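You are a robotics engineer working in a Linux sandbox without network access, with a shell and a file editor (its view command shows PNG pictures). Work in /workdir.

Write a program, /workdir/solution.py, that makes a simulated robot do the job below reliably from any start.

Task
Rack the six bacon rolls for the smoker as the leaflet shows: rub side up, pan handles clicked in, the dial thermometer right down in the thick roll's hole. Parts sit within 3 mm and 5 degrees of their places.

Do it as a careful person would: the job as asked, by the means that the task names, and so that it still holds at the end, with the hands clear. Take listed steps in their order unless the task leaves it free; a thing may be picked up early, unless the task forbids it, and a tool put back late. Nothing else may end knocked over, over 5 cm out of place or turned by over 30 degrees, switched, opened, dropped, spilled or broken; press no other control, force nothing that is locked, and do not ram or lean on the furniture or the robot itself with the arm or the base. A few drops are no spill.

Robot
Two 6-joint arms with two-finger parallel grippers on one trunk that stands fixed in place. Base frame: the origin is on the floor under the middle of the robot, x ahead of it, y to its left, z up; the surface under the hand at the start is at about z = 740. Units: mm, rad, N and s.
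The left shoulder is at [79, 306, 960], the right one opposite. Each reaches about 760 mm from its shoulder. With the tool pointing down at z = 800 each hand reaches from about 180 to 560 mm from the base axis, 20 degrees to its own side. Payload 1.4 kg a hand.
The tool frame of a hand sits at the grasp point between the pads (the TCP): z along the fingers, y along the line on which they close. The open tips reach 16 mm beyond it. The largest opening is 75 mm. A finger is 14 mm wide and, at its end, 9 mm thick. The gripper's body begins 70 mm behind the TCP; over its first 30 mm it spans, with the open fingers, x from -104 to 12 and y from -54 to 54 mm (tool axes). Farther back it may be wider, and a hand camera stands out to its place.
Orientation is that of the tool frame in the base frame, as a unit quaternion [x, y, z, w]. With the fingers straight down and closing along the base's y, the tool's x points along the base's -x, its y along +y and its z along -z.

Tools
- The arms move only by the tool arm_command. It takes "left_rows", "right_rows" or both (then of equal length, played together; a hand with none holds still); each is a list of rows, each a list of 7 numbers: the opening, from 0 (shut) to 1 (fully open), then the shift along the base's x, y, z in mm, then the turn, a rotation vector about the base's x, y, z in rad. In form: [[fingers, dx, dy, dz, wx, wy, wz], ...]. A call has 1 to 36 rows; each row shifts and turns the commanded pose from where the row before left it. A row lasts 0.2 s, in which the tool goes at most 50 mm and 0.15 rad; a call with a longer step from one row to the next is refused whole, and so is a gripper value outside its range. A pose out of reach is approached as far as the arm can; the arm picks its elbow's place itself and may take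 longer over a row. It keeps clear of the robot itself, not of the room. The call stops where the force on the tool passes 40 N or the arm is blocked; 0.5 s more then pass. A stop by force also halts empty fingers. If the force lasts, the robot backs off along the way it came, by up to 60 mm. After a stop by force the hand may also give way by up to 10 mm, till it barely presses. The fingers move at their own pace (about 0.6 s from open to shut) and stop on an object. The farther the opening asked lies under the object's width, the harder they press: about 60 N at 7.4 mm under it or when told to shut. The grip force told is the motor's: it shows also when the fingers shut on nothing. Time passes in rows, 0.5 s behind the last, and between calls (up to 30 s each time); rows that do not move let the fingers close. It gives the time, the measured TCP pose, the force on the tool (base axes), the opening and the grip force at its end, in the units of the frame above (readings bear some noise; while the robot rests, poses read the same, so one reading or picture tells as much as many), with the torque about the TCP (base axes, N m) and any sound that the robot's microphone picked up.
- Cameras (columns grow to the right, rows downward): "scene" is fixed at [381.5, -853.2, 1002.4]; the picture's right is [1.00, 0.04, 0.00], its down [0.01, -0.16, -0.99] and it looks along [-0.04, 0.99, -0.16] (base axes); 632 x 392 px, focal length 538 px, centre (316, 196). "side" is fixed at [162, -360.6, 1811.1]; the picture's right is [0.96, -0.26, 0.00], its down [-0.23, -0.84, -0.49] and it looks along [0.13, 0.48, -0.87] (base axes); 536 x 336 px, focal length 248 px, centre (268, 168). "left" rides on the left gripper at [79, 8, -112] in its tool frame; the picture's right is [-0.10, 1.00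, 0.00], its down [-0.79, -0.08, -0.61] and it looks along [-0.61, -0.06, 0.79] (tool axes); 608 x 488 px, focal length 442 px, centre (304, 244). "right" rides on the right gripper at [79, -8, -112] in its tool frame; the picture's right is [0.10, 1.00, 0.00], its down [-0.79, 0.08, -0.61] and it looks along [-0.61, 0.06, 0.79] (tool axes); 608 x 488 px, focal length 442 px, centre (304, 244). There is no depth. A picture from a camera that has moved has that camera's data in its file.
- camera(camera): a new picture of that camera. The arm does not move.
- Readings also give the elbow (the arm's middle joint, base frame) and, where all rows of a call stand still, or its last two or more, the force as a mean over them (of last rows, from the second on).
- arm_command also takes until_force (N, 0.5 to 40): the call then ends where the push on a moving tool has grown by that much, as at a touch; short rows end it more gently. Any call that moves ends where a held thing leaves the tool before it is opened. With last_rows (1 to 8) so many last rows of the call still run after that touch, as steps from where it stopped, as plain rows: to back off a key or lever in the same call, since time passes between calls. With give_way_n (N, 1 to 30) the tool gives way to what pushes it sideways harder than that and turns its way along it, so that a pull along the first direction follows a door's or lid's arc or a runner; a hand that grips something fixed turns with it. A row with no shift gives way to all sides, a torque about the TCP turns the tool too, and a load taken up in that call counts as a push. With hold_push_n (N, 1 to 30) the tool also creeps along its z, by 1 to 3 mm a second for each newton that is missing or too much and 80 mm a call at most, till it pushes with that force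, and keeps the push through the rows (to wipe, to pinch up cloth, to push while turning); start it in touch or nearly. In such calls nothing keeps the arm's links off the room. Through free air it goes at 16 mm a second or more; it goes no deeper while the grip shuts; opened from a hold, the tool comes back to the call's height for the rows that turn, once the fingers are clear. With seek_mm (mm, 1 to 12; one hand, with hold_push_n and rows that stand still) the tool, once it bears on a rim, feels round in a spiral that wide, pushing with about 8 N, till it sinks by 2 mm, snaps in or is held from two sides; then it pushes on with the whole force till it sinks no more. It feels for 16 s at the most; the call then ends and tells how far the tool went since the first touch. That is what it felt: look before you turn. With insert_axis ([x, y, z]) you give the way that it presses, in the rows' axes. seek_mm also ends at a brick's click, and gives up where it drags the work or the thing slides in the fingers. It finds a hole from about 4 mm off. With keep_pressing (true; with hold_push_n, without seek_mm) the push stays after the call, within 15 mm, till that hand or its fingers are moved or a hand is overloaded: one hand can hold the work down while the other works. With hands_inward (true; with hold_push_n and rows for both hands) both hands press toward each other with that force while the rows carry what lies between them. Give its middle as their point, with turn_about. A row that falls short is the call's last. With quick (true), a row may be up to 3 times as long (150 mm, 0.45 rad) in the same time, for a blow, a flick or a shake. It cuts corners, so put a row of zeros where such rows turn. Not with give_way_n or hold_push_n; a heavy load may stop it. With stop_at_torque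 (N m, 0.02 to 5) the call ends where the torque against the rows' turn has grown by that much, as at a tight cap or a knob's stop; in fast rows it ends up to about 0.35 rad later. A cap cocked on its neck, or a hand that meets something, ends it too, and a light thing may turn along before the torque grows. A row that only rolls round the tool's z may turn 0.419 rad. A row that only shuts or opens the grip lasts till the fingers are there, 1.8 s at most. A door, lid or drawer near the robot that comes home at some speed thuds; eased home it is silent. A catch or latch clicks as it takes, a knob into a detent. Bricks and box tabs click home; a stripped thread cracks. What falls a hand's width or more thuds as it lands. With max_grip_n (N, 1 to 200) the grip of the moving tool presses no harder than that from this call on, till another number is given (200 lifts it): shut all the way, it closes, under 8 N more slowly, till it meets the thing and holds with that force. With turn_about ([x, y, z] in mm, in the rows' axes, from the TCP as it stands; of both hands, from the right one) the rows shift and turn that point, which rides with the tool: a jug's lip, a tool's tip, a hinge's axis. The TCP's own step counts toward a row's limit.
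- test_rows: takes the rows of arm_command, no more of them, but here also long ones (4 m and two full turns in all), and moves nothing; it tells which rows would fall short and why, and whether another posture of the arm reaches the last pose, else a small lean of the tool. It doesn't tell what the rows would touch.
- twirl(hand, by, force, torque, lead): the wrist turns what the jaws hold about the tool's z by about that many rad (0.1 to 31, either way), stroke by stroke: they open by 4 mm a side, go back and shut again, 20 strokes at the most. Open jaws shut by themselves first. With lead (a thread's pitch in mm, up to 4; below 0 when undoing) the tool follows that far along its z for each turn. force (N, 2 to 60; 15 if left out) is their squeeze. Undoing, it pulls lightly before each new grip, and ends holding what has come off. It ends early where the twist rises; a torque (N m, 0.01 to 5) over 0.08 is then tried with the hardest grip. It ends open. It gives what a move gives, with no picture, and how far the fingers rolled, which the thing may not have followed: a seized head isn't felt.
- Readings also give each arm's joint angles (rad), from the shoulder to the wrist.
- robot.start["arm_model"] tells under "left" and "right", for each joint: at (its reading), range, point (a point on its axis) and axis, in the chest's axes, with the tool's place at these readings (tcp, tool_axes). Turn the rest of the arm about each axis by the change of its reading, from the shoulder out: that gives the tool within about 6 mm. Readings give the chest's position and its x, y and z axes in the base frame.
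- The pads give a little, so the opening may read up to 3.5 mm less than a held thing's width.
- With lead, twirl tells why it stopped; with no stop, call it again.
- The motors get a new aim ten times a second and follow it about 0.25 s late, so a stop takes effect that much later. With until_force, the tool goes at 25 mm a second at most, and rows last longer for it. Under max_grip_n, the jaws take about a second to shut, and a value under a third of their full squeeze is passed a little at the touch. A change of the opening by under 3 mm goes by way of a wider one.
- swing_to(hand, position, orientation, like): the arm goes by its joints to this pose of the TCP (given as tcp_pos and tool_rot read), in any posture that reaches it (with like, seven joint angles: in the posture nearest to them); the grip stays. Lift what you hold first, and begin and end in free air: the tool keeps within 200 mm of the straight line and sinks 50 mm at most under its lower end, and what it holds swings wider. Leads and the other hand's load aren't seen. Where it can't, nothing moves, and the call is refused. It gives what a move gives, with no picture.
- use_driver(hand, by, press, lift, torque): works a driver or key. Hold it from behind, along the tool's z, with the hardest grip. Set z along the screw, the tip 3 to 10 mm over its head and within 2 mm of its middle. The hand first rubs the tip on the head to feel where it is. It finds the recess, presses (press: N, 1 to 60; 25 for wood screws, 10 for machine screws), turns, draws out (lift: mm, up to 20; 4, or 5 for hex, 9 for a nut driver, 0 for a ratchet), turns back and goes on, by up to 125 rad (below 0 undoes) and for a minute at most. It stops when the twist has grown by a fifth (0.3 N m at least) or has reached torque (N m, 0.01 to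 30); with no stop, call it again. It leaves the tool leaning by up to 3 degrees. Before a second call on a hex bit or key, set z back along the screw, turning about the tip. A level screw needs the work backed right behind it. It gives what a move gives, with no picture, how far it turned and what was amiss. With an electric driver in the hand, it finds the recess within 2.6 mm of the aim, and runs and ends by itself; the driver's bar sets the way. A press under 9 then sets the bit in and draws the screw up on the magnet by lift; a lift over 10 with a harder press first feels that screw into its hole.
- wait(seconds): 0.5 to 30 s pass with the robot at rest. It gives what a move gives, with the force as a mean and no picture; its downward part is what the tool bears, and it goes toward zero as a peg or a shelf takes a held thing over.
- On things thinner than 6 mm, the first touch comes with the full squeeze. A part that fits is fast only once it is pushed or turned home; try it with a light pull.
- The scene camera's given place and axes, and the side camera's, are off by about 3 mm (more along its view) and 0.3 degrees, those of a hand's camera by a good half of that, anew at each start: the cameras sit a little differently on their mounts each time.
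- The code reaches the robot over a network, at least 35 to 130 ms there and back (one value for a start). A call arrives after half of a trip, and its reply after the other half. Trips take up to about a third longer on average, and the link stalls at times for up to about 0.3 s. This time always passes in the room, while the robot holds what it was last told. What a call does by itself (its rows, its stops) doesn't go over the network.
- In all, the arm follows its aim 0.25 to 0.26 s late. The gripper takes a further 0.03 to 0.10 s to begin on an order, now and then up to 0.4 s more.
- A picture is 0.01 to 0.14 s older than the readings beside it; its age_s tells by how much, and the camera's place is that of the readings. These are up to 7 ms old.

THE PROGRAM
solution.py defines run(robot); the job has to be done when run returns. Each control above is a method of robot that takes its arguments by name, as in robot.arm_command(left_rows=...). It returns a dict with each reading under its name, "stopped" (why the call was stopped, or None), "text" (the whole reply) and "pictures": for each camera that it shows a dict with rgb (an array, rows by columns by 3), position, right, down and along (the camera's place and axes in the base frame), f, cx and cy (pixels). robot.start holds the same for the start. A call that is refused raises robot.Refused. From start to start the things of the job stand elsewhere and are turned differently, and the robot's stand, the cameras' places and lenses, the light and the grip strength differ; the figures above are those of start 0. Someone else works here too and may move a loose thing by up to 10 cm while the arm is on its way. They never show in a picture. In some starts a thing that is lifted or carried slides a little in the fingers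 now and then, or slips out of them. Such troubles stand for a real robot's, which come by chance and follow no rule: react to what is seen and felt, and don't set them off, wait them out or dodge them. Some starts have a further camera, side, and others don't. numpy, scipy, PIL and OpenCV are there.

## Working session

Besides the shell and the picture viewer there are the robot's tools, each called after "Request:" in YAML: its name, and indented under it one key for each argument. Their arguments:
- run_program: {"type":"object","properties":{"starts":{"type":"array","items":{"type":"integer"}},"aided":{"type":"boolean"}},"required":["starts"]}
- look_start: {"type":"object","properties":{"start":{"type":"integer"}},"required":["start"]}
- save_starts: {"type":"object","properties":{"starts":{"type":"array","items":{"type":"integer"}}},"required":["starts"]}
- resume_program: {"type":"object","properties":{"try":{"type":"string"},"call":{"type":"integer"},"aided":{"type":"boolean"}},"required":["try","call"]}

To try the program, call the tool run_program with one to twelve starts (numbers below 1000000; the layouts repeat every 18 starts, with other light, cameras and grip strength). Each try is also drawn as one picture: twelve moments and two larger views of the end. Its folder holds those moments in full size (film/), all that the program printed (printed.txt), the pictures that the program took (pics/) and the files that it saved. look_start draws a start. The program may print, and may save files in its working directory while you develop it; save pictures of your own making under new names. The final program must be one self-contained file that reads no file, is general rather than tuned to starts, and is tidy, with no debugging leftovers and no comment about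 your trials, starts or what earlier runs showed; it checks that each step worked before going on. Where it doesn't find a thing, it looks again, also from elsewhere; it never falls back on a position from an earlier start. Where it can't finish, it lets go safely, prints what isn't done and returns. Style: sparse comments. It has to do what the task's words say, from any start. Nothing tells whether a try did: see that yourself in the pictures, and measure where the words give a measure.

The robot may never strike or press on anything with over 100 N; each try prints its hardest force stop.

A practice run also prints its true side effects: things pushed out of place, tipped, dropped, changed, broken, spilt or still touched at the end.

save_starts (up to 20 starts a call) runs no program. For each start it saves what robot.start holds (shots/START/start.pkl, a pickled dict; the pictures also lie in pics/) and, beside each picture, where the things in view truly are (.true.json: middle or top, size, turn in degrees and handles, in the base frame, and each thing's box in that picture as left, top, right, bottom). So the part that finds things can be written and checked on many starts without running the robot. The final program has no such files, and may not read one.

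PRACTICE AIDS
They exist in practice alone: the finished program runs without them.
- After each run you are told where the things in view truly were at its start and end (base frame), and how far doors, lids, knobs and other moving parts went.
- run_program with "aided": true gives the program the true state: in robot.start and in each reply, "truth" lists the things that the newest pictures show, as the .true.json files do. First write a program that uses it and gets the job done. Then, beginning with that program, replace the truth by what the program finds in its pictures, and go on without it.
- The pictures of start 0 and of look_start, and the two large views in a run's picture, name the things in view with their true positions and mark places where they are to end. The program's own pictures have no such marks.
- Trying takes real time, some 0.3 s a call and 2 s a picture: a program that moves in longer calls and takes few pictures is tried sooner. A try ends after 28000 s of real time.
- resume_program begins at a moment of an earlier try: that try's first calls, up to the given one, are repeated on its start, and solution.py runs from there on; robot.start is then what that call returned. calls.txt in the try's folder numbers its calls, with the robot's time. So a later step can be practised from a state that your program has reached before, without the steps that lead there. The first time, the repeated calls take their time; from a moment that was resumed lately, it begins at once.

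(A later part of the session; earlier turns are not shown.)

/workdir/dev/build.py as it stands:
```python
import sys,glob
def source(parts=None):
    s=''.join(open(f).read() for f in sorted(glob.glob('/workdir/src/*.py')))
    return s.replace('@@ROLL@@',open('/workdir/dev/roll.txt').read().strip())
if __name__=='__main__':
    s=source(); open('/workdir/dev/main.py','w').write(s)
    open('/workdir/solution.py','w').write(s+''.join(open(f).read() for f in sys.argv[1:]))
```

Request:
run_program:
  starts: [414,415,416,417,418,419]
  aided: true

```text
start 414: the program ran to its end; ended at 834 s after 373 calls; force stops 0; side effects: none; picture: runs/045_start414/film.png
truly, at the start (base frame, mm): blue drip pan middle [415.0, 92.0, 755.0], turned -90.0 degrees; wire cradle rack middle [322.0, -240.0, 763.0], turned -89.0 degrees; wire cradle rack middle [460.0, -237.0, 763.0], turned -89.0 degrees; slim bacon roll middle [339.0, 527.0, 766.0], turned -10.0 degrees; slim bacon roll middle [328.0, 392.0, 768.0], turned -93.0 degrees; slim bacon roll middle [331.0, 310.0, 768.0], turned -89.0 degrees; slim bacon roll middle [465.0, 310.0, 768.0], turned -92.0 degrees; slim bacon roll middle [467.0, 389.0, 768.0], turned -87.0 degrees; thick bacon roll middle [541.0, 547.0, 767.0], turned -78.0 degrees; dial meat thermometer middle [565.0, 302.0, 798.0], turned -90.0 degrees; red pan handle middle [555.0, -160.0, 795.0], turned 1.0 degrees; red pan handle middle [558.0, -310.0, 795.0], turned 1.0 degrees; rack board middle [420.0, -238.0, 758.0], turned -89.0 degrees; white meat board middle [430.0, 392.0, 780.0], turned -90.0 degrees
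truly, at the end (base frame, mm): blue drip pan middle [415.0, 92.0, 755.0], turned -90.0 degrees; wire cradle rack middle [355.0, 94.0, 757.0], turned -90.0 degrees; wire cradle rack middle [475.0, 93.0, 757.0], turned -90.0 degrees; slim bacon roll middle [355.0, 170.0, 776.0], turned -90.0 degrees; slim bacon roll middle [355.0, 15.0, 776.0], turned -90.0 degrees; slim bacon roll middle [475.0, 15.0, 776.0], turned -89.0 degrees; slim bacon roll middle [475.0, 92.0, 776.0], turned -90.0 degrees; slim bacon roll middle [475.0, 169.0, 776.0], turned -90.0 degrees; thick bacon roll middle [355.0, 93.0, 781.0], turned -91.0 degrees; dial meat thermometer middle [353.0, 93.0, 810.0], turned -112.0 degrees; red pan handle middle [555.0, -160.0, 795.0], turned 1.0 degrees; red pan handle middle [558.0, -310.0, 795.0], turned 1.0 degrees; white meat board middle [430.0, 392.0, 780.0], turned -90.0 degrees; rack board middle [420.0, -238.0, 758.0], turned -89.0 degrees
truly, parts that move: brown takeout box right inner wall turns from 90 (shut) to 0 (open) degrees: 0 at the start, 0 to 0 on the way, 0 at the end; brown takeout box right front ear turns from 90 (shut) to 0 (open) degrees: -0 at the start, -0 to -0 on the way, -0 at the end; brown takeout box right outer wall turns from 90 (shut) to 0 (open) degrees: 0 at the start, 0 to 0 on the way, 0 at the end
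laid [ 90. -32.] [-1.  0.  0.]
inserted after 1
laid [  90. -123.] [-1.  -0.1  0. ]
inserted after 2
laid [107.  -5.] [-0.9 -0.4  0. ]
inserted after 1

start 415: the program ran to its end; ended at 1138 s after 498 calls; force stops 0; side effects: none; picture: runs/045_start415/film.png
truly, at the start (base frame, mm): blue drip pan middle [415.0, 42.0, 755.0], turned -90.0 degrees; wire cradle rack middle [327.0, -275.0, 763.0], turned -90.0 degrees; wire cradle rack middle [465.0, -274.0, 763.0], turned -90.0 degrees; slim bacon roll middle [295.0, 459.0, 768.0], turned -79.0 degrees; slim bacon roll middle [328.0, 342.0, 768.0], turned -93.0 degrees; slim bacon roll middle [331.0, 260.0, 768.0], turned -89.0 degrees; slim bacon roll middle [465.0, 260.0, 768.0], turned -92.0 degrees; slim bacon roll middle [467.0, 339.0, 768.0], turned -87.0 degrees; thick bacon roll middle [488.0, 501.0, 767.0], turned -64.0 degrees; dial meat thermometer middle [565.0, 252.0, 798.0], turned -90.0 degrees; red pan handle middle [561.0, -198.0, 795.0], turned 0.0 degrees; red pan handle middle [562.0, -348.0, 795.0], turned 0.0 degrees; rack board middle [425.0, -274.0, 758.0], turned -90.0 degrees; white meat board middle [430.0, 342.0, 780.0], turned -90.0 degrees
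truly, at the end (base frame, mm): blue drip pan middle [415.0, 42.0, 755.0], turned -90.0 degrees; wire cradle rack middle [355.0, 43.0, 757.0], turned -90.0 degrees; wire cradle rack middle [475.0, 42.0, 757.0], turned -90.0 degrees; slim bacon roll middle [355.0, 122.0, 776.0], turned -90.0 degrees; slim bacon roll middle [356.0, -35.0, 776.0], turned -90.0 degrees; slim bacon roll middle [476.0, 42.0, 776.0], turned -90.0 degrees; slim bacon roll middle [475.0, -35.0, 776.0], turned -90.0 degrees; slim bacon roll middle [476.0, 120.0, 776.0], turned -90.0 degrees; thick bacon roll middle [355.0, 42.0, 781.0], turned -90.0 degrees; dial meat thermometer middle [354.0, 43.0, 810.0], turned 18.0 degrees; red pan handle middle [561.0, -198.0, 795.0], turned 0.0 degrees; red pan handle middle [562.0, -348.0, 795.0], turned 0.0 degrees; white meat board middle [430.0, 342.0, 780.0], turned -90.0 degrees; rack board middle [425.0, -274.0, 758.0], turned -90.0 degrees
truly, parts that move: smoker lid turns from 0 (shut) to 102 (open) degrees: -0 at the start, -0 to -0 on the way, -0 at the end; smoker chimney cap turns from 0 (shut) to 100 (open) degrees: 100 at the start, 100 to 100 on the way, 100 at the end
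laid [103.   7.] [-0.7  0.7  0. ]
inserted after 1
laid [ 68. -99.] [-0.9  0.4  0. ]
inserted after 1
laid [120.  -9.] [0.5 0.8 0. ]
thick roll: it is out of place
inserted after 3

start 416: the program ran to its end; ended at 1076 s after 536 calls; force stops 0; side effects: none; picture: runs/045_start416/film.png
truly, at the start (base frame, mm): blue drip pan middle [365.0, 42.0, 755.0], turned -90.0 degrees; wire cradle rack middle [278.0, -297.0, 763.0], turned -90.0 degrees; wire cradle rack middle [416.0, -296.0, 763.0], turned -90.0 degrees; slim bacon roll middle [265.0, 459.0, 768.0], turned -144.0 degrees; slim bacon roll middle [280.0, 342.0, 768.0], turned -93.0 degrees; slim bacon roll middle [283.0, 260.0, 768.0], turned -89.0 degrees; slim bacon roll middle [417.0, 261.0, 768.0], turned -92.0 degrees; slim bacon roll middle [419.0, 340.0, 768.0], turned -87.0 degrees; thick bacon roll middle [463.0, 483.0, 770.0], turned -174.0 degrees; dial meat thermometer middle [517.0, 253.0, 798.0], turned -90.0 degrees; red pan handle middle [512.0, -220.0, 795.0], turned 0.0 degrees; red pan handle middle [513.0, -370.0, 795.0], turned 0.0 degrees; rack board middle [376.0, -296.0, 758.0], turned -90.0 degrees; white meat board middle [382.0, 343.0, 780.0], turned -90.0 degrees
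truly, at the end (base frame, mm): blue drip pan middle [365.0, 42.0, 755.0], turned -90.0 degrees; wire cradle rack middle [304.0, 41.0, 757.0], turned -90.0 degrees; wire cradle rack middle [425.0, 41.0, 757.0], turned -90.0 degrees; slim bacon roll middle [305.0, 120.0, 776.0], turned -90.0 degrees; slim bacon roll middle [306.0, -36.0, 776.0], turned -89.0 degrees; slim bacon roll middle [425.0, 42.0, 776.0], turned -90.0 degrees; slim bacon roll middle [425.0, -36.0, 776.0], turned -90.0 degrees; slim bacon roll middle [427.0, 118.0, 776.0], turned -91.0 degrees; thick bacon roll middle [304.0, 41.0, 781.0], turned -90.0 degrees; dial meat thermometer middle [305.0, 40.0, 810.0], turned 150.0 degrees; red pan handle middle [512.0, -220.0, 795.0], turned 0.0 degrees; red pan handle middle [513.0, -370.0, 795.0], turned 0.0 degrees; white meat board middle [382.0, 343.0, 780.0], turned -90.0 degrees; rack board middle [376.0, -296.0, 758.0], turned -90.0 degrees
thick roll: the thick roll slipped out
laid [ 78. -39.] [-1.  -0.3  0. ]
inserted after 1
laid [75. -6.] [0.5 0.9 0. ]
inserted after 1
laid [ 29. -81.] [ 0.3 -1.   0. ]
thick roll: it is out of place
far left roll: it is out of place
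far left roll: it does not sit right
inserted after 3

start 417: the program ran to its end; ended at 1959 s after 956 calls; force stops 0; side effects: none; picture: runs/045_start417/film.png
truly, at the start (base frame, mm): blue drip pan middle [315.0, 42.0, 755.0], turned -90.0 degrees; wire cradle rack middle [230.0, -267.0, 763.0], turned -89.0 degrees; wire cradle rack middle [368.0, -265.0, 763.0], turned -89.0 degrees; slim bacon roll middle [229.0, 455.0, 768.0], turned -12.0 degrees; slim bacon roll middle [208.0, 348.0, 768.0], turned -95.0 degrees; slim bacon roll middle [208.0, 266.0, 768.0], turned -91.0 degrees; slim bacon roll middle [342.0, 262.0, 768.0], turned -94.0 degrees; slim bacon roll middle [347.0, 341.0, 768.0], turned -89.0 degrees; thick bacon roll middle [353.0, 423.0, 773.0], turned -93.0 degrees; dial meat thermometer middle [442.0, 250.0, 798.0], turned -92.0 degrees; red pan handle middle [463.0, -189.0, 795.0], turned 1.0 degrees; red pan handle middle [465.0, -339.0, 795.0], turned 1.0 degrees; white meat board middle [310.0, 345.0, 780.0], turned -92.0 degrees; rack board middle [328.0, -266.0, 758.0], turned -89.0 degrees
truly, at the end (base frame, mm): blue drip pan middle [315.0, 42.0, 755.0], turned -90.0 degrees; wire cradle rack middle [255.0, 42.0, 757.0], turned -90.0 degrees; wire cradle rack middle [376.0, 43.0, 757.0], turned -90.0 degrees; slim bacon roll middle [254.0, 120.0, 776.0], turned -90.0 degrees; slim bacon roll middle [255.0, -35.0, 776.0], turned -89.0 degrees; slim bacon roll middle [376.0, 42.0, 776.0], turned -90.0 degrees; slim bacon roll middle [376.0, -35.0, 776.0], turned -90.0 degrees; slim bacon roll middle [367.0, 124.0, 776.0], turned -89.0 degrees; thick bacon roll middle [255.0, 42.0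, 781.0], turned -90.0 degrees; dial meat thermometer middle [442.0, 251.0, 860.0], turned -104.0 degrees; red pan handle middle [463.0, -189.0, 795.0], turned 1.0 degrees; red pan handle middle [465.0, -339.0, 795.0], turned 1.0 degrees; white meat board middle [312.0, 343.0, 780.0], turned -92.0 degrees; rack board middle [328.0, -266.0, 758.0], turned -89.0 degrees
laid [ 70. -79.] [-0.2  1.   0. ]
inserted after 1
laid [ 165. -126.] [-0.5 -0.9  0. ]
thermometer: the thermometer does not go down
thermometer: the thermometer does not go down
thermometer: the thermometer does not go down
thermometer: the thermometer does not go down
thermometer: the thermometer does not go down
thermometer: the thermometer does not go down
thermometer: the meat board has moved
thermometer: the thermometer does not go down
thermometer: the thermometer does not go down
thermometer: the thermometer does not go down
thermometer: the thermometer does not go down
thermometer: the thermometer does not go down
thermometer: the thermometer does not go down
Stopped: too many tries. Not done: thermometer

start 418: the program ran to its end; ended at 914 s after 413 calls; force stops 0; side effects: none; picture: runs/045_start418/film.png
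truly, at the start (base frame, mm): blue drip pan middle [365.0, 42.0, 755.0], turned -90.0 degrees; wire cradle rack middle [279.0, -311.0, 763.0], turned -89.0 degrees; wire cradle rack middle [417.0, -308.0, 763.0], turned -89.0 degrees; slim bacon roll middle [285.0, 416.0, 768.0], turned -70.0 degrees; slim bacon roll middle [276.0, 342.0, 768.0], turned -92.0 degrees; slim bacon roll middle [281.0, 260.0, 768.0], turned -88.0 degrees; slim bacon roll middle [415.0, 262.0, 768.0], turned -91.0 degrees; slim bacon roll middle [415.0, 341.0, 768.0], turned -86.0 degrees; thick bacon roll middle [417.0, 424.0, 773.0], turned -90.0 degrees; dial meat thermometer middle [515.0, 256.0, 798.0], turned -89.0 degrees; red pan handle middle [511.0, -230.0, 795.0], turned 1.0 degrees; red pan handle middle [515.0, -380.0, 795.0], turned 1.0 degrees; rack board middle [377.0, -309.0, 758.0], turned -89.0 degrees; white meat board middle [378.0, 344.0, 780.0], turned -89.0 degrees
truly, at the end (base frame, mm): blue drip pan middle [365.0, 42.0, 755.0], turned -90.0 degrees; wire cradle rack middle [304.0, 42.0, 757.0], turned -90.0 degrees; wire cradle rack middle [425.0, 43.0, 757.0], turned -90.0 degrees; slim bacon roll middle [304.0, 122.0, 776.0], turned -90.0 degrees; slim bacon roll middle [305.0, -35.0, 776.0], turned -90.0 degrees; slim bacon roll middle [425.0, -34.0, 776.0], turned -90.0 degrees; slim bacon roll middle [425.0, 43.0, 776.0], turned -90.0 degrees; slim bacon roll middle [427.0, 121.0, 776.0], turned -90.0 degrees; thick bacon roll middle [304.0, 43.0, 781.0], turned -90.0 degrees; dial meat thermometer middle [305.0, 42.0, 810.0], turned 10.0 degrees; red pan handle middle [511.0, -230.0, 795.0], turned 1.0 degrees; red pan handle middle [515.0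, -380.0, 795.0], turned 1.0 degrees; white meat board middle [379.0, 342.0, 780.0], turned -89.0 degrees; rack board middle [377.0, -309.0, 758.0], turned -89.0 degrees
laid [ 58. -21.] [-1.  -0.2  0. ]
inserted after 1
laid [134.   4.] [-0.3  1.   0. ]
inserted after 1
laid [ 80. -59.] [0.8 0.6 0. ]
thermometer: the thermometer is gone
inserted after 3

start 419: the program ran to its end; ended at 1180 s after 508 calls; force stops 0; side effects: none; picture: runs/045_start419/film.png
truly, at the start (base frame, mm): blue drip pan middle [365.0, -58.0, 755.0], turned -90.0 degrees; wire cradle rack middle [279.0, -406.0, 763.0], turned -88.0 degrees; wire cradle rack middle [416.0, -401.0, 763.0], turned -88.0 degrees; slim bacon roll middle [298.0, 426.0, 764.0], turned -43.0 degrees; slim bacon roll middle [306.0, 281.0, 768.0], turned -93.0 degrees; slim bacon roll middle [308.0, 199.0, 768.0], turned -89.0 degrees; slim bacon roll middle [442.0, 198.0, 768.0], turned -92.0 degrees; slim bacon roll middle [445.0, 277.0, 768.0], turned -87.0 degrees; thick bacon roll middle [493.0, 426.0, 769.0], turned 125.0 degrees; dial meat thermometer middle [542.0, 189.0, 798.0], turned -90.0 degrees; red pan handle middle [510.0, -323.0, 795.0], turned 2.0 degrees; red pan handle middle [515.0, -473.0, 795.0], turned 2.0 degrees; rack board middle [376.0, -403.0, 758.0], turned -88.0 degrees; white meat board middle [408.0, 280.0, 780.0], turned -90.0 degrees
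truly, at the end (base frame, mm): blue drip pan middle [365.0, -58.0, 755.0], turned -90.0 degrees; wire cradle rack middle [304.0, -58.0, 757.0], turned 90.0 degrees; wire cradle rack middle [425.0, -58.0, 757.0], turned -91.0 degrees; slim bacon roll middle [305.0, 21.0, 776.0], turned -90.0 degrees; slim bacon roll middle [426.0, -57.0, 776.0], turned -90.0 degrees; slim bacon roll middle [425.0, -136.0, 776.0], turned -90.0 degrees; slim bacon roll middle [303.0, -135.0, 776.0], turned -89.0 degrees; slim bacon roll middle [426.0, 20.0, 776.0], turned -91.0 degrees; thick bacon roll middle [306.0, -57.0, 781.0], turned -90.0 degrees; dial meat thermometer middle [304.0, -56.0, 810.0], turned -125.0 degrees; red pan handle middle [510.0, -323.0, 795.0], turned 2.0 degrees; red pan handle middle [515.0, -473.0, 795.0], turned 2.0 degrees; rack board middle [376.0, -403.0, 758.0], turned -88.0 degrees; white meat board middle [408.0, 280.0, 780.0], turned -90.0 degrees
far rack: the rack slipped out
far rack: the rack slipped out
far right roll: the slim roll slipped out
far middle roll: the slim roll has moved
near right roll: it does not sit right
near left roll: the slim roll slipped out
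laid [ 63. -25.] [-0.4 -0.9  0. ]
inserted after 1
laid [  64. -116.] [-1.  -0.3  0. ]
inserted after 1
laid [ 100. -162.] [-0.2 -1.   0. ]
inserted after 2
```

```bash
cd /workdir && n=$(grep -n DROP runs/045_start417/notes.txt | tail -1 | cut -d: -f1); tail -n +$n runs/045_start417/notes.txt | head -70 | cut -c1-230
```

```text
DROP [453.4 179.  778.5] [-0.5 -0.9  0. ]
BACK_OFF 
WORK_ON thermometer
LOCATE ther
 #281 l 1.8s pan 0.88/0.4, slim0 0.85/0.8* (2.0,-1.3,-1.2;1,2), slim1 0.84/0.5, slim2 0.80/0.8*, thick 0.78/0.6**, meatB 0.96/0.5, slim3 0.85/0.5, slim4 0.85/0.2, rack0 0.86/0.2
 #283 l 2.8s pan 0.94/0.1, slim0 0.85/0.4 (1.9,-1.2,-1.1;1,2), meatB 0.94/0.5, rack0 0.91/0.1, ther 0.85/0.8** (9.1,-2.7,-23.6;0,-46)
 #285 l 20.7s pan 0.90/0.4, slim0 0.65/0.3 (1.7,-1.0,-0.8;1,2), ther!! 0.40/1.0** (9.0,-2.6,-23.6;0,-46), meatB 0.89/0.2, slim3 0.68/0.6**
 #287 l 17.1s pan 0.84/0.2, meatB 0.97/0.5
 #289 l 21.4s pan 0.94/0.7**, slim0 0.89/0.9 (1.3,-0.5,-0.8;0,1), slim1 0.89/0.8, slim2 0.89/0.7, thick 0.88/0.7, slim3 0.91/0.9, slim4 0.85/0.8, rack0 0.96/0.4, rack1 0.96/0.2, rackB 0.98/0.2, handle1 0.90/0.6
 #292 r 17.5s pan 0.93/0.3, slim0 0.77/0.7** (1.3,-0.5,-0.8;0,1), slim1 0.80/1.0, slim2 0.73/1.0**, thick 0.79/1.0**, meatB 0.92/0.2, slim3 0.81/1.0*, slim4 0.73/0.3, rack0 0.96/0.3, rack1 0.96/0.2
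 #295 l 15.1s pan 0.81/0.2, slim0 0.74/1.0**, slim1 0.78/0.9**, meatB 0.96/0.4, slim3 0.73/1.0**, rack0 0.97/0.2
 #297 l 12.4s pan 0.91/0.4, slim0 0.80/0.5*, slim1 0.79/0.9**, slim2 0.73/1.0**, thick 0.78/1.0**, slim3 0.82/1.0, slim4 0.77/0.6**, rack0 0.97/0.3, rack1 0.91/0.3 (0.6,-0.4,1.3;0,0)
 #299 l 3.2s pan 0.97/0.1, slim1 0.68/0.2, slim3 0.76/0.4, rackB 0.96/0.3, handle1 0.92/0.4, ther 0.78/1.0* (300.7,-227.4,-12.1;0,-45)
 #301 l 7.5s meatB 0.97/0.3
 #303 l 7.2s meatB 1.00/0.2, ther 0.70/0.6** (-316.7,195.1,43.8;0,-9)
 #305 l 4.0s ther!! 0.40/0.4** (-316.7,195.1,43.8;0,-9), meatB 0.99/0.1
 #308 r 6.6s pan 0.95/0.6**, slim0 0.89/0.4, slim1 0.89/1.0, slim2 0.81/1.0, thick 0.88/1.0, slim3 0.87/0.9, slim4 0.90/1.0, rack0 0.97/0.3, rack1 0.97/0.3 (0.6,-0.5,1.3;0,0), rackB 0.88/0.3, handle1 0.91/0.9
 #311 l 3.8s pan 0.88/0.6**, slim0 0.89/1.0, slim1 0.82/0.4, slim2 0.84/1.0, thick 0.85/0.9, meatB 0.96/0.4, slim3 0.87/1.0, slim4 0.87/0.8, rack0 0.98/0.2, rack1 0.88/0.3, ther 0.75/0.9** (-60.8,-1.6,-36.5;0,-87)
 #313 l 0.9s pan 0.91/0.1, slim0 0.87/0.8, ther 0.70/0.7** (-45.0,-2.3,-53.2;0,-96), meatB 0.99/0.3, slim3 0.82/0.8, rack0 0.94/0.2
PICK ther left w=47 at [457.9 169.8 761.1] z=[0.14, -0.02, -0.99] y=[-0.01, 1.0, -0.03]
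 #315 l 0.6s pan 1.00/0.1, slim0 0.83/0.2, ther 0.72/0.7** (-46.4,-1.7,-50.8;0,-96), meatB 0.95/0.3
 #317 l 0.7s slim0 0.78/0.3, ther 0.68/0.7** (-46.9,-1.6,-49.9;0,-95), meatB 0.94/0.2
 #319 l 0.8s slim0 0.82/0.3, ther 0.73/0.7** (-46.4,-1.9,-50.5;0,-96), meatB 0.91/0.1
 #322 l 0.8s pan 0.99/0.1, meatB 0.96/0.3
PUT ther w=44.9 final=True at [256.3  44.  851. ] z=[0.19, -0.74, -0.64] intool [-4.6 -0.4  3.4]
 #324 l 1.0s slim1 0.89/0.4, ther!! 0.39/0.9** (0.4,2.4,-67.6;0,-177), slim4 0.87/0.3, handle0 0.82/0.5, rackB 0.96/0.6, handle1 0.85/0.8
LOCATE thick
 #326 l 1.8s pan 0.78/0.7**, slim2 0.88/1.0, thick 0.89/0.6, meatB 0.97/0.3, slim4 0.90/0.9, rack0 0.95/0.2, rack1 0.95/0.5, rackB 0.98/0.2, handle1 0.88/0.3
 #328 l 1.0s slim1 0.88/0.3, ther!! 0.41/0.9** (0.3,1.5,-68.2;0,-179), slim4 0.87/0.2, handle0 0.87/0.5, rackB 0.94/0.6, handle1 0.87/0.8
     m#329 [-0.2 -0.1 36.9  0.   0.3 -0.1] F [0.1, -0.3, -0.7]
 #330 l 1.1s slim1 0.87/0.8, ther!! 0.42/1.0** (-0.4,1.6,-68.0;0,-179), slim4 0.86/0.6, handle0 0.91/0.2, rackB 0.97/0.5, handle1 0.87/0.8
     m#331 [-0.1  0.5 36.4 -0.1  0.4 -0. ] F [0.3, 0.1, 0.1]
 #332 l 1.1s slim1 0.87/0.8, ther!! 0.42/1.0** (-0.0,1.8,-67.7;0,-179), slim4 0.85/0.6, handle0 0.89/0.2, rackB 0.97/0.5, handle1 0.82/0.8
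     m#333 [-0.4 -0.9 35.5 -0.  -0.1 -0.1] F [0.1, -0.3, 0.3]
     m#334 [-0.4 -0.2 36.3 -0.  -0.1 -0.1] F [-1.0, -0.2, -0.7]
 #335 l 1.0s slim1 0.86/0.8, ther!! 0.40/1.0** (-0.2,0.7,-68.3;0,-179), slim4 0.87/0.6, handle0 0.87/0.3, rackB 0.96/0.5, handle1 0.87/0.8
     m#336 [ 0.1  0.2 24.8 -0.1 -0.  -0. ] F [0.6, -0.4, 0.5]
     m#337 [-0.1 -0.1 -5.4 -0.1 -0.1 -0. ] F [-0.6, -0.1, 0.7]
     m#338 [-0.1 -0.1 -9.7 -0.1 -0.1 -0. ] F [-0.1, -0.5, 0.7]
     m#339 [  0.    0.2 -12.8  -0.2  -0.2  -0. ] F [0.6, 0.0, -0.3]
     m#340 [ 0.8  0.7 39.1 -0.1 -0.3  0. ] F [0.2, 0.4, -1.3]
 #341 l 1.1s slim1 0.89/0.8, ther!! 0.41/0.9** (0.2,1.1,-68.3;0,-179), slim4 0.87/0.6, handle0 0.89/0.3, rackB 0.96/0.5, handle1 0.86/0.8
     m#342 [-0.5 -0.  36.6 -0.1 -0.1  0. ] F [0.0, 0.8, 1.0]
 #343 l 1.1s slim1 0.86/0.8, ther!! 0.41/1.0** (-0.1,0.8,-67.6;0,-179), slim4 0.86/0.6, handle0 0.84/0.2, rackB 0.96/0.5, handle1 0.81/0.8
     m#344 [-0.2  0.2 36.3  0.1  0.   0.1] F [0.7, 0.6, 0.3]
 #345 l 0.8s slim1 0.86/0.8, ther!! 0.41/1.0** (-0.6,0.5,-68.0;0,-178), slim4 0.85/0.6, handle0 0.85/0.2, rackB 0.96/0.5, handle1 0.84/0.8
     m#346 [ 0.1 -0.5 36.7  0.2 -0.1  0. ] F [0.9, 0.3, -0.2]
 #347 l 1.2s slim1 0.87/0.8, ther!! 0.41/1.0** (-0.3,1.2,-67.5;0,-178), slim4 0.86/0.6, handle0 0.90/0.3, rackB 0.97/0.5, handle1 0.84/0.8
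     m#348 [-0.6 -0.  24.4  0.1  0.3  0.1] F [-1.0, 0.5, 1.4]
     m#349 [-0.1 -0.4 -4.9  0.1  0.2  0. ] F [-0.5, -0.3, 0.4]
     m#350 [ 0.4 -0.5 -9.8  0.1  0.2  0. ] F [-0.3, 0.3, 0.8]
     m#351 [  0.7  -0.8 -13.4   0.    0.1  -0. ] F [0.0, 0.5, -0.1]
     m#352 [ 0.1 -0.  38.6  0.2  0.1 -0.1] F [0.5, -0.6, -1.2]
 #353 l 1.1s slim1 0.88/0.8, ther!! 0.43/1.0** (-0.1,1.2,-67.4;0,-179), slim4 0.84/0.6, handle0 0.87/0.3, rackB 0.96/0.5, handle1 0.84/0.8
     m#354 [-0.4 -0.2 36.6 -0.1 -0.   0. ] F [0.7, -1.3, 0.1]
 #355 l 1.2s slim1 0.87/0.8, ther!! 0.43/1.0** (-0.4,0.7,-68.4;0,-179), slim4 0.86/0.6, handle0 0.90/0.3, rackB 0.96/0.5, handle1 0.85/0.8
     m#356 [-0.3  0.3 36.2 -0.  -0.1  0. ] F [0.1, 0.3, 0.2]
 #357 l 1.2s slim1 0.89/0.8, slim4 0.85/0.5, handle0 0.88/0.3, rackB 0.97/0.5, handle1 0.84/0.8
     m#358 [-0.4  0.3 36.4 -0.1  0.1 -0.1] F [0.1, -0.9, 0.5]
 #359 l 1.0s slim1 0.86/0.8, ther!! 0.41/0.9** (-0.2,1.6,-67.9;0,-179), slim4 0.85/0.6, handle0 0.87/0.2, rackB 0.96/0.5, handle1 0.84/0.8
     m#360 [ 0.2 -0.6 24.3 -0.1 -0.1 -0.2] F [0.7, -0.8, 0.4]
     m#361 [ 0.1 -0.6 -5.5 -0.1 -0.1 -0.2] F [-0.5, -0.1, 0.4]
     m#362 [ -0.5  -0.5 -10.   -0.2  -0.1  -0.1] F [-1.0, -0.4, 0.1]
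     m#363 [ -0.2  -0.6 -13.3  -0.1  -0.2  -0.2] F [-0.9, 0.7, 1.2]
     m#364 [ 0.2 -0.3 38.1 -0.2 -0.1 -0.1] F [-0.9, 0.4, -0.1]
 #365 l 1.1s slim1 0.86/0.8, ther!! 0.40/1.0** (-0.0,1.5,-68.3;0,-179), slim4 0.85/0.6, handle0 0.84/0.2, rackB 0.97/0.5, handle1 0.82/0.8
MISHAP the thermometer does not go down
  => off [-1.1  0.1 37.7 -0.1 -0.   0. ]
BACK_OFF 
WORK_ON thermometer
```

```bash
cd /workdir && cat src/e_plan.py
```

```text
# ---------------------------------------------------------------- planning

STEP_COST = 12                  # of setting a thing down on the way
LEEWAY_COST = 60                # of making do with smaller margins
RUN_UP = 70                     # mm that the hand comes in and goes off along its fingers


@dataclass(eq=False)
class Place:
    anchor: Thing
    offset: np.ndarray
    final: bool = False
    cost: float = 0
    deeper: float = 0           # than the thing's usual depth

    def pose(self, height=0):
        return self.anchor.pose @ shift(z=height) @ self.offset

    def feet(self, shape):
        heights = shape.hull @ self.offset[2, :3]
        return shape.hull[heights < heights.min() + 3]


def free_places(world, thing, board, stances=np.eye(4), drop=0, cost=0):
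    """Places at the roomiest spots on a board."""
    shape = thing.shape
    points = shape.hull if shape.skin is None else shape.skin[::7, :3]
    spots = grid(np.arange(-105, 106, 15), np.arange(-60, 61, 15), [12])
    reach = np.ptp(shape.hull, axis=0).max() / 2
    rings = np.vstack([circle((0, 0, 30), r, 16)[:, :3] for r in np.arange(10, reach + 30, 15)])
    around = apply(board.pose, (spots[:, None] + rings).reshape(-1, 1, 3))
    room = world.clearance(around, thing).reshape(len(spots), -1).mean(1) - norm(spots) / 300
    offsets = []
    for _ in range(4):
        spot = spots[room.argmax()]
        room[norm(spots - spot) < 60] = -np.inf
        for M in chain(rz(degrees(0, 315, 45)), stances):
            offsets.append(shift(*spot[:2], 10 + drop - (points @ M[2, :3]).min()) @ M)
    clear = world.clearance(apply(board.pose @ shift(z=12) @ offsets, points), thing)
    return [Place(board, M, cost=cost) for M, c in zip(offsets, clear) if c > 8]


def lift(shape):
    return 80 if shape is THERMOMETER else shape.depth + 18


def open_for(width, room):
    return np.minimum(width + room, FULL_OPENING)


def grasp_costs(world, thing, hand, at, grasps, widths, leeway):
    """How awkward each grasp is, with the thing at each pose; inf where it cannot be done."""
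    tools = (at[:, None] @ grasps).reshape(-1, 4, 4)
    openings = np.tile(open_for(widths, 8), len(at))
    shut = hand_points(hand, 0)
    slide, outer = hand_points(hand, 1) - shut, ConvexHull(shut).vertices
    shut, slide = np.vstack([shut, shut[outer] - (0, 0, RUN_UP)]), np.vstack([slide, slide[outer]])
    down, lean = -tools[:, 2, 2], abs(tools[:, 2, 1])
    steep = (down > .3 - .1 * leeway) & (lean < .72 + .1 * leeway)
    fair = down > -.1 if thing.shape.plugs else steep
    lowest = (tools[:, 2, :3] @ shut[outer].T).min(1) + tools[:, 2, 3]
    i = np.flatnonzero(fair & (lowest > TABLE - 4))
    free, costs = np.ones(len(i)), np.full(len(tools), np.inf)
    for up, back in ((lift(thing.shape), 0), (0, RUN_UP), (0, 0)):
        q = world.joints_for(hand, shift(z=up) @ tools[i] @ shift(z=-back))
        free = np.minimum(free, joint_room(q))
        ok = free > -.05 * min(leeway, 1)
        ok[ok] = allowed(hand, q[ok])
        i, free = i[ok], free[ok]
    for part in np.array_split(np.arange(len(i)), 1 + len(i) // 2000):
        k = i[part]
        clear = world.clearance(apply(tools[k], shut + slide * openings[k, None, None]), thing)
        costs[k] = (np.where(clear > .5 - 3.5 * leeway, 0, np.inf) + 3 * np.maximum(-clear, 0)
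                    + (np.arccos(down[k].clip(-1, 1)) / .5) ** 2 + (lean[k] / .2) ** 2
                    + 5 * ramp(-free[part], -.25, 0) ** 2 + 4 * ramp(-clear, -8, 0) ** 2)
    failures = 0
    for sore in world.sore[hand]:
        far = norm(tools[i, :3, 3] - sore[:3, 3])
        turned_by = norm((tools[i] - sore)[:, :3, :3].reshape(-1, 9))
        failures += np.exp(-(far / 30) ** 2 - (turned_by / .45) ** 2)
    costs[i] += 3 * failures * (1 + failures)
    return costs.reshape(len(at), len(grasps))


class Plan:
    """The cheapest way to bring a thing to a goal, setting it down at stops if need be."""

    def __init__(self, world, thing, goals, stops=(), leeway=0):
        self.world, self.thing, self.places, self.leeway = world, thing, [*goals, *stops], leeway
        self.at = np.reshape([p.pose() for p in self.places], (-1, 4, 4))
        self.to_go = np.array([p.cost for p in goals] + [np.inf] * len(stops))
        if stops:
            costs = self.costs(self.at)
            for _ in range(3):
                onward = (costs + self.to_go[:, None]).min(0)
                self.to_go = np.minimum(self.to_go, STEP_COST + (costs + onward).min(1))

    def costs(self, at, which=slice(None)):
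        """For each pose, the costs of the left hand's grasps and then of the right hand's."""
        shape = self.thing.shape
        return np.hstack([shape.dislike[which] / 2
                          + grasp_costs(self.world, self.thing, hand, at, shape.grasps[which],
                                        shape.widths[which], self.leeway) for hand in SIDE])

    def pick(self):
        """Cost, hand, grasp and width for taking the thing where it lies."""
        shape = self.thing.shape
        here = self.costs(self.thing.pose[None]).reshape(2, -1)
        which, useful = np.flatnonzero(here.min(0) < np.inf), self.to_go < np.inf
        if not len(which):
            return np.inf, None
        onward = self.costs(self.at[useful], which) + self.to_go[useful, None]
        costs = here[:, which].ravel() + onward.min(0, initial=np.inf)
        hand, k = divmod(costs.argmin(), len(which))
        return costs.min(), list(SIDE)[hand], shape.grasps[which[k]], shape.widths[which[k]]

    def put(self):
        """Cost and place for setting the thing down as it sits in the hand."""
        grasp = inv(self.world.in_tool(self.thing))[None]
        costs = grasp_costs(self.world, self.thing, self.thing.holder, self.at, grasp,
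                            np.array([self.thing.width + 2]), self.leeway + 1)[:, 0] + self.to_go
        return min(zip(costs, self.places), key=lambda pair: pair[0], default=(np.inf, None))


SHORT_OF = 18                   # mm behind a roll at which the fingers come down to push it
PUSHES = chain(shift(-58 - SHORT_OF, 0, 8), rz(degrees(-25, 25, 25)),
               [*ry(-degrees(0, 45, 15)) @ rz(np.pi) @ DOWN, *ry(-degrees(25, 35, 10)) @ DOWN])


def nudges(world, roll):
    """Ways to push a hemmed-in roll along its length: gain, roll, hand, tool and shift."""
    def cost_at(M):
        near_trunk = max(280 - M[0, 3], 0) / 4
        return min(Plan(world, roll, []).costs(M[None]).min(), LEEWAY_COST) + near_trunk

    now = cost_at(roll.pose)
    for frame in shift(z=roll.pose[2, 3]) @ level(roll.pose) @ HEADINGS:
        for way in np.outer((25, 40, 55), frame[:3, 0]):
            there = pose(p=way) @ roll.pose
            if world.clearance(apply(there, roll.shape.hull)[None], roll) < -7:
                break
            ends, gain = frame @ [np.eye(4), shift(norm(way) + SHORT_OF)], now - cost_at(there)
            for hand in SIDE:
                costs = grasp_costs(world, roll, hand, ends, PUSHES, np.full(len(PUSHES), -8), 0)
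                k = costs.sum(0).argmin()
                yield gain - costs[:, k].sum(), roll, hand, frame @ PUSHES[k], way


def joint_path(start, end, rise):
    """From one posture to another, with the wrist raised on the way."""
    t = np.linspace(0, 1, 61)[:, None]
    edge = .22 * (rise > 0)
    along = ramp(t, edge / 2, 1 - edge / 2)
    q = start + (end - start) * along
    reach = 20 + 264 * np.sin(q[:, 1:2]) + 252 * np.sin(q[:, 1:2] + q[:, 2:3] - .24)
    bump = np.sin(np.pi / 2 * ramp(np.minimum(t, 1 - t), 0, .22))
    q = q + bump * rise / np.maximum(reach, 200) * np.array([0, -1, 0, 1, 0, 0])
    return np.clip(q, np.minimum(JOINT_LOW, np.minimum(start, end)), JOINT_HIGH)


def vantages(hand, target, distances):
    """Tool poses from which the hand's camera sees the target clear of the fingers."""
    tools = chain(rz(degrees(-180, 160, 20)), ry(-degrees(0, 40, 10)), DOWN)
    cameras = tools @ CAMERA[hand]
    ray = cameras[:, :3, :3] @ unit(np.array([0, -.24, 1]))
    return np.vstack([pose(p=target - d * ray - cameras[:, :3, 3]) @ tools for d in distances])
```

```bash
cd /workdir && python dev/build.py dev/tail.py; rm -rf tmp/src_046; cp -r src tmp/src_046
```

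```text
(no output)
```

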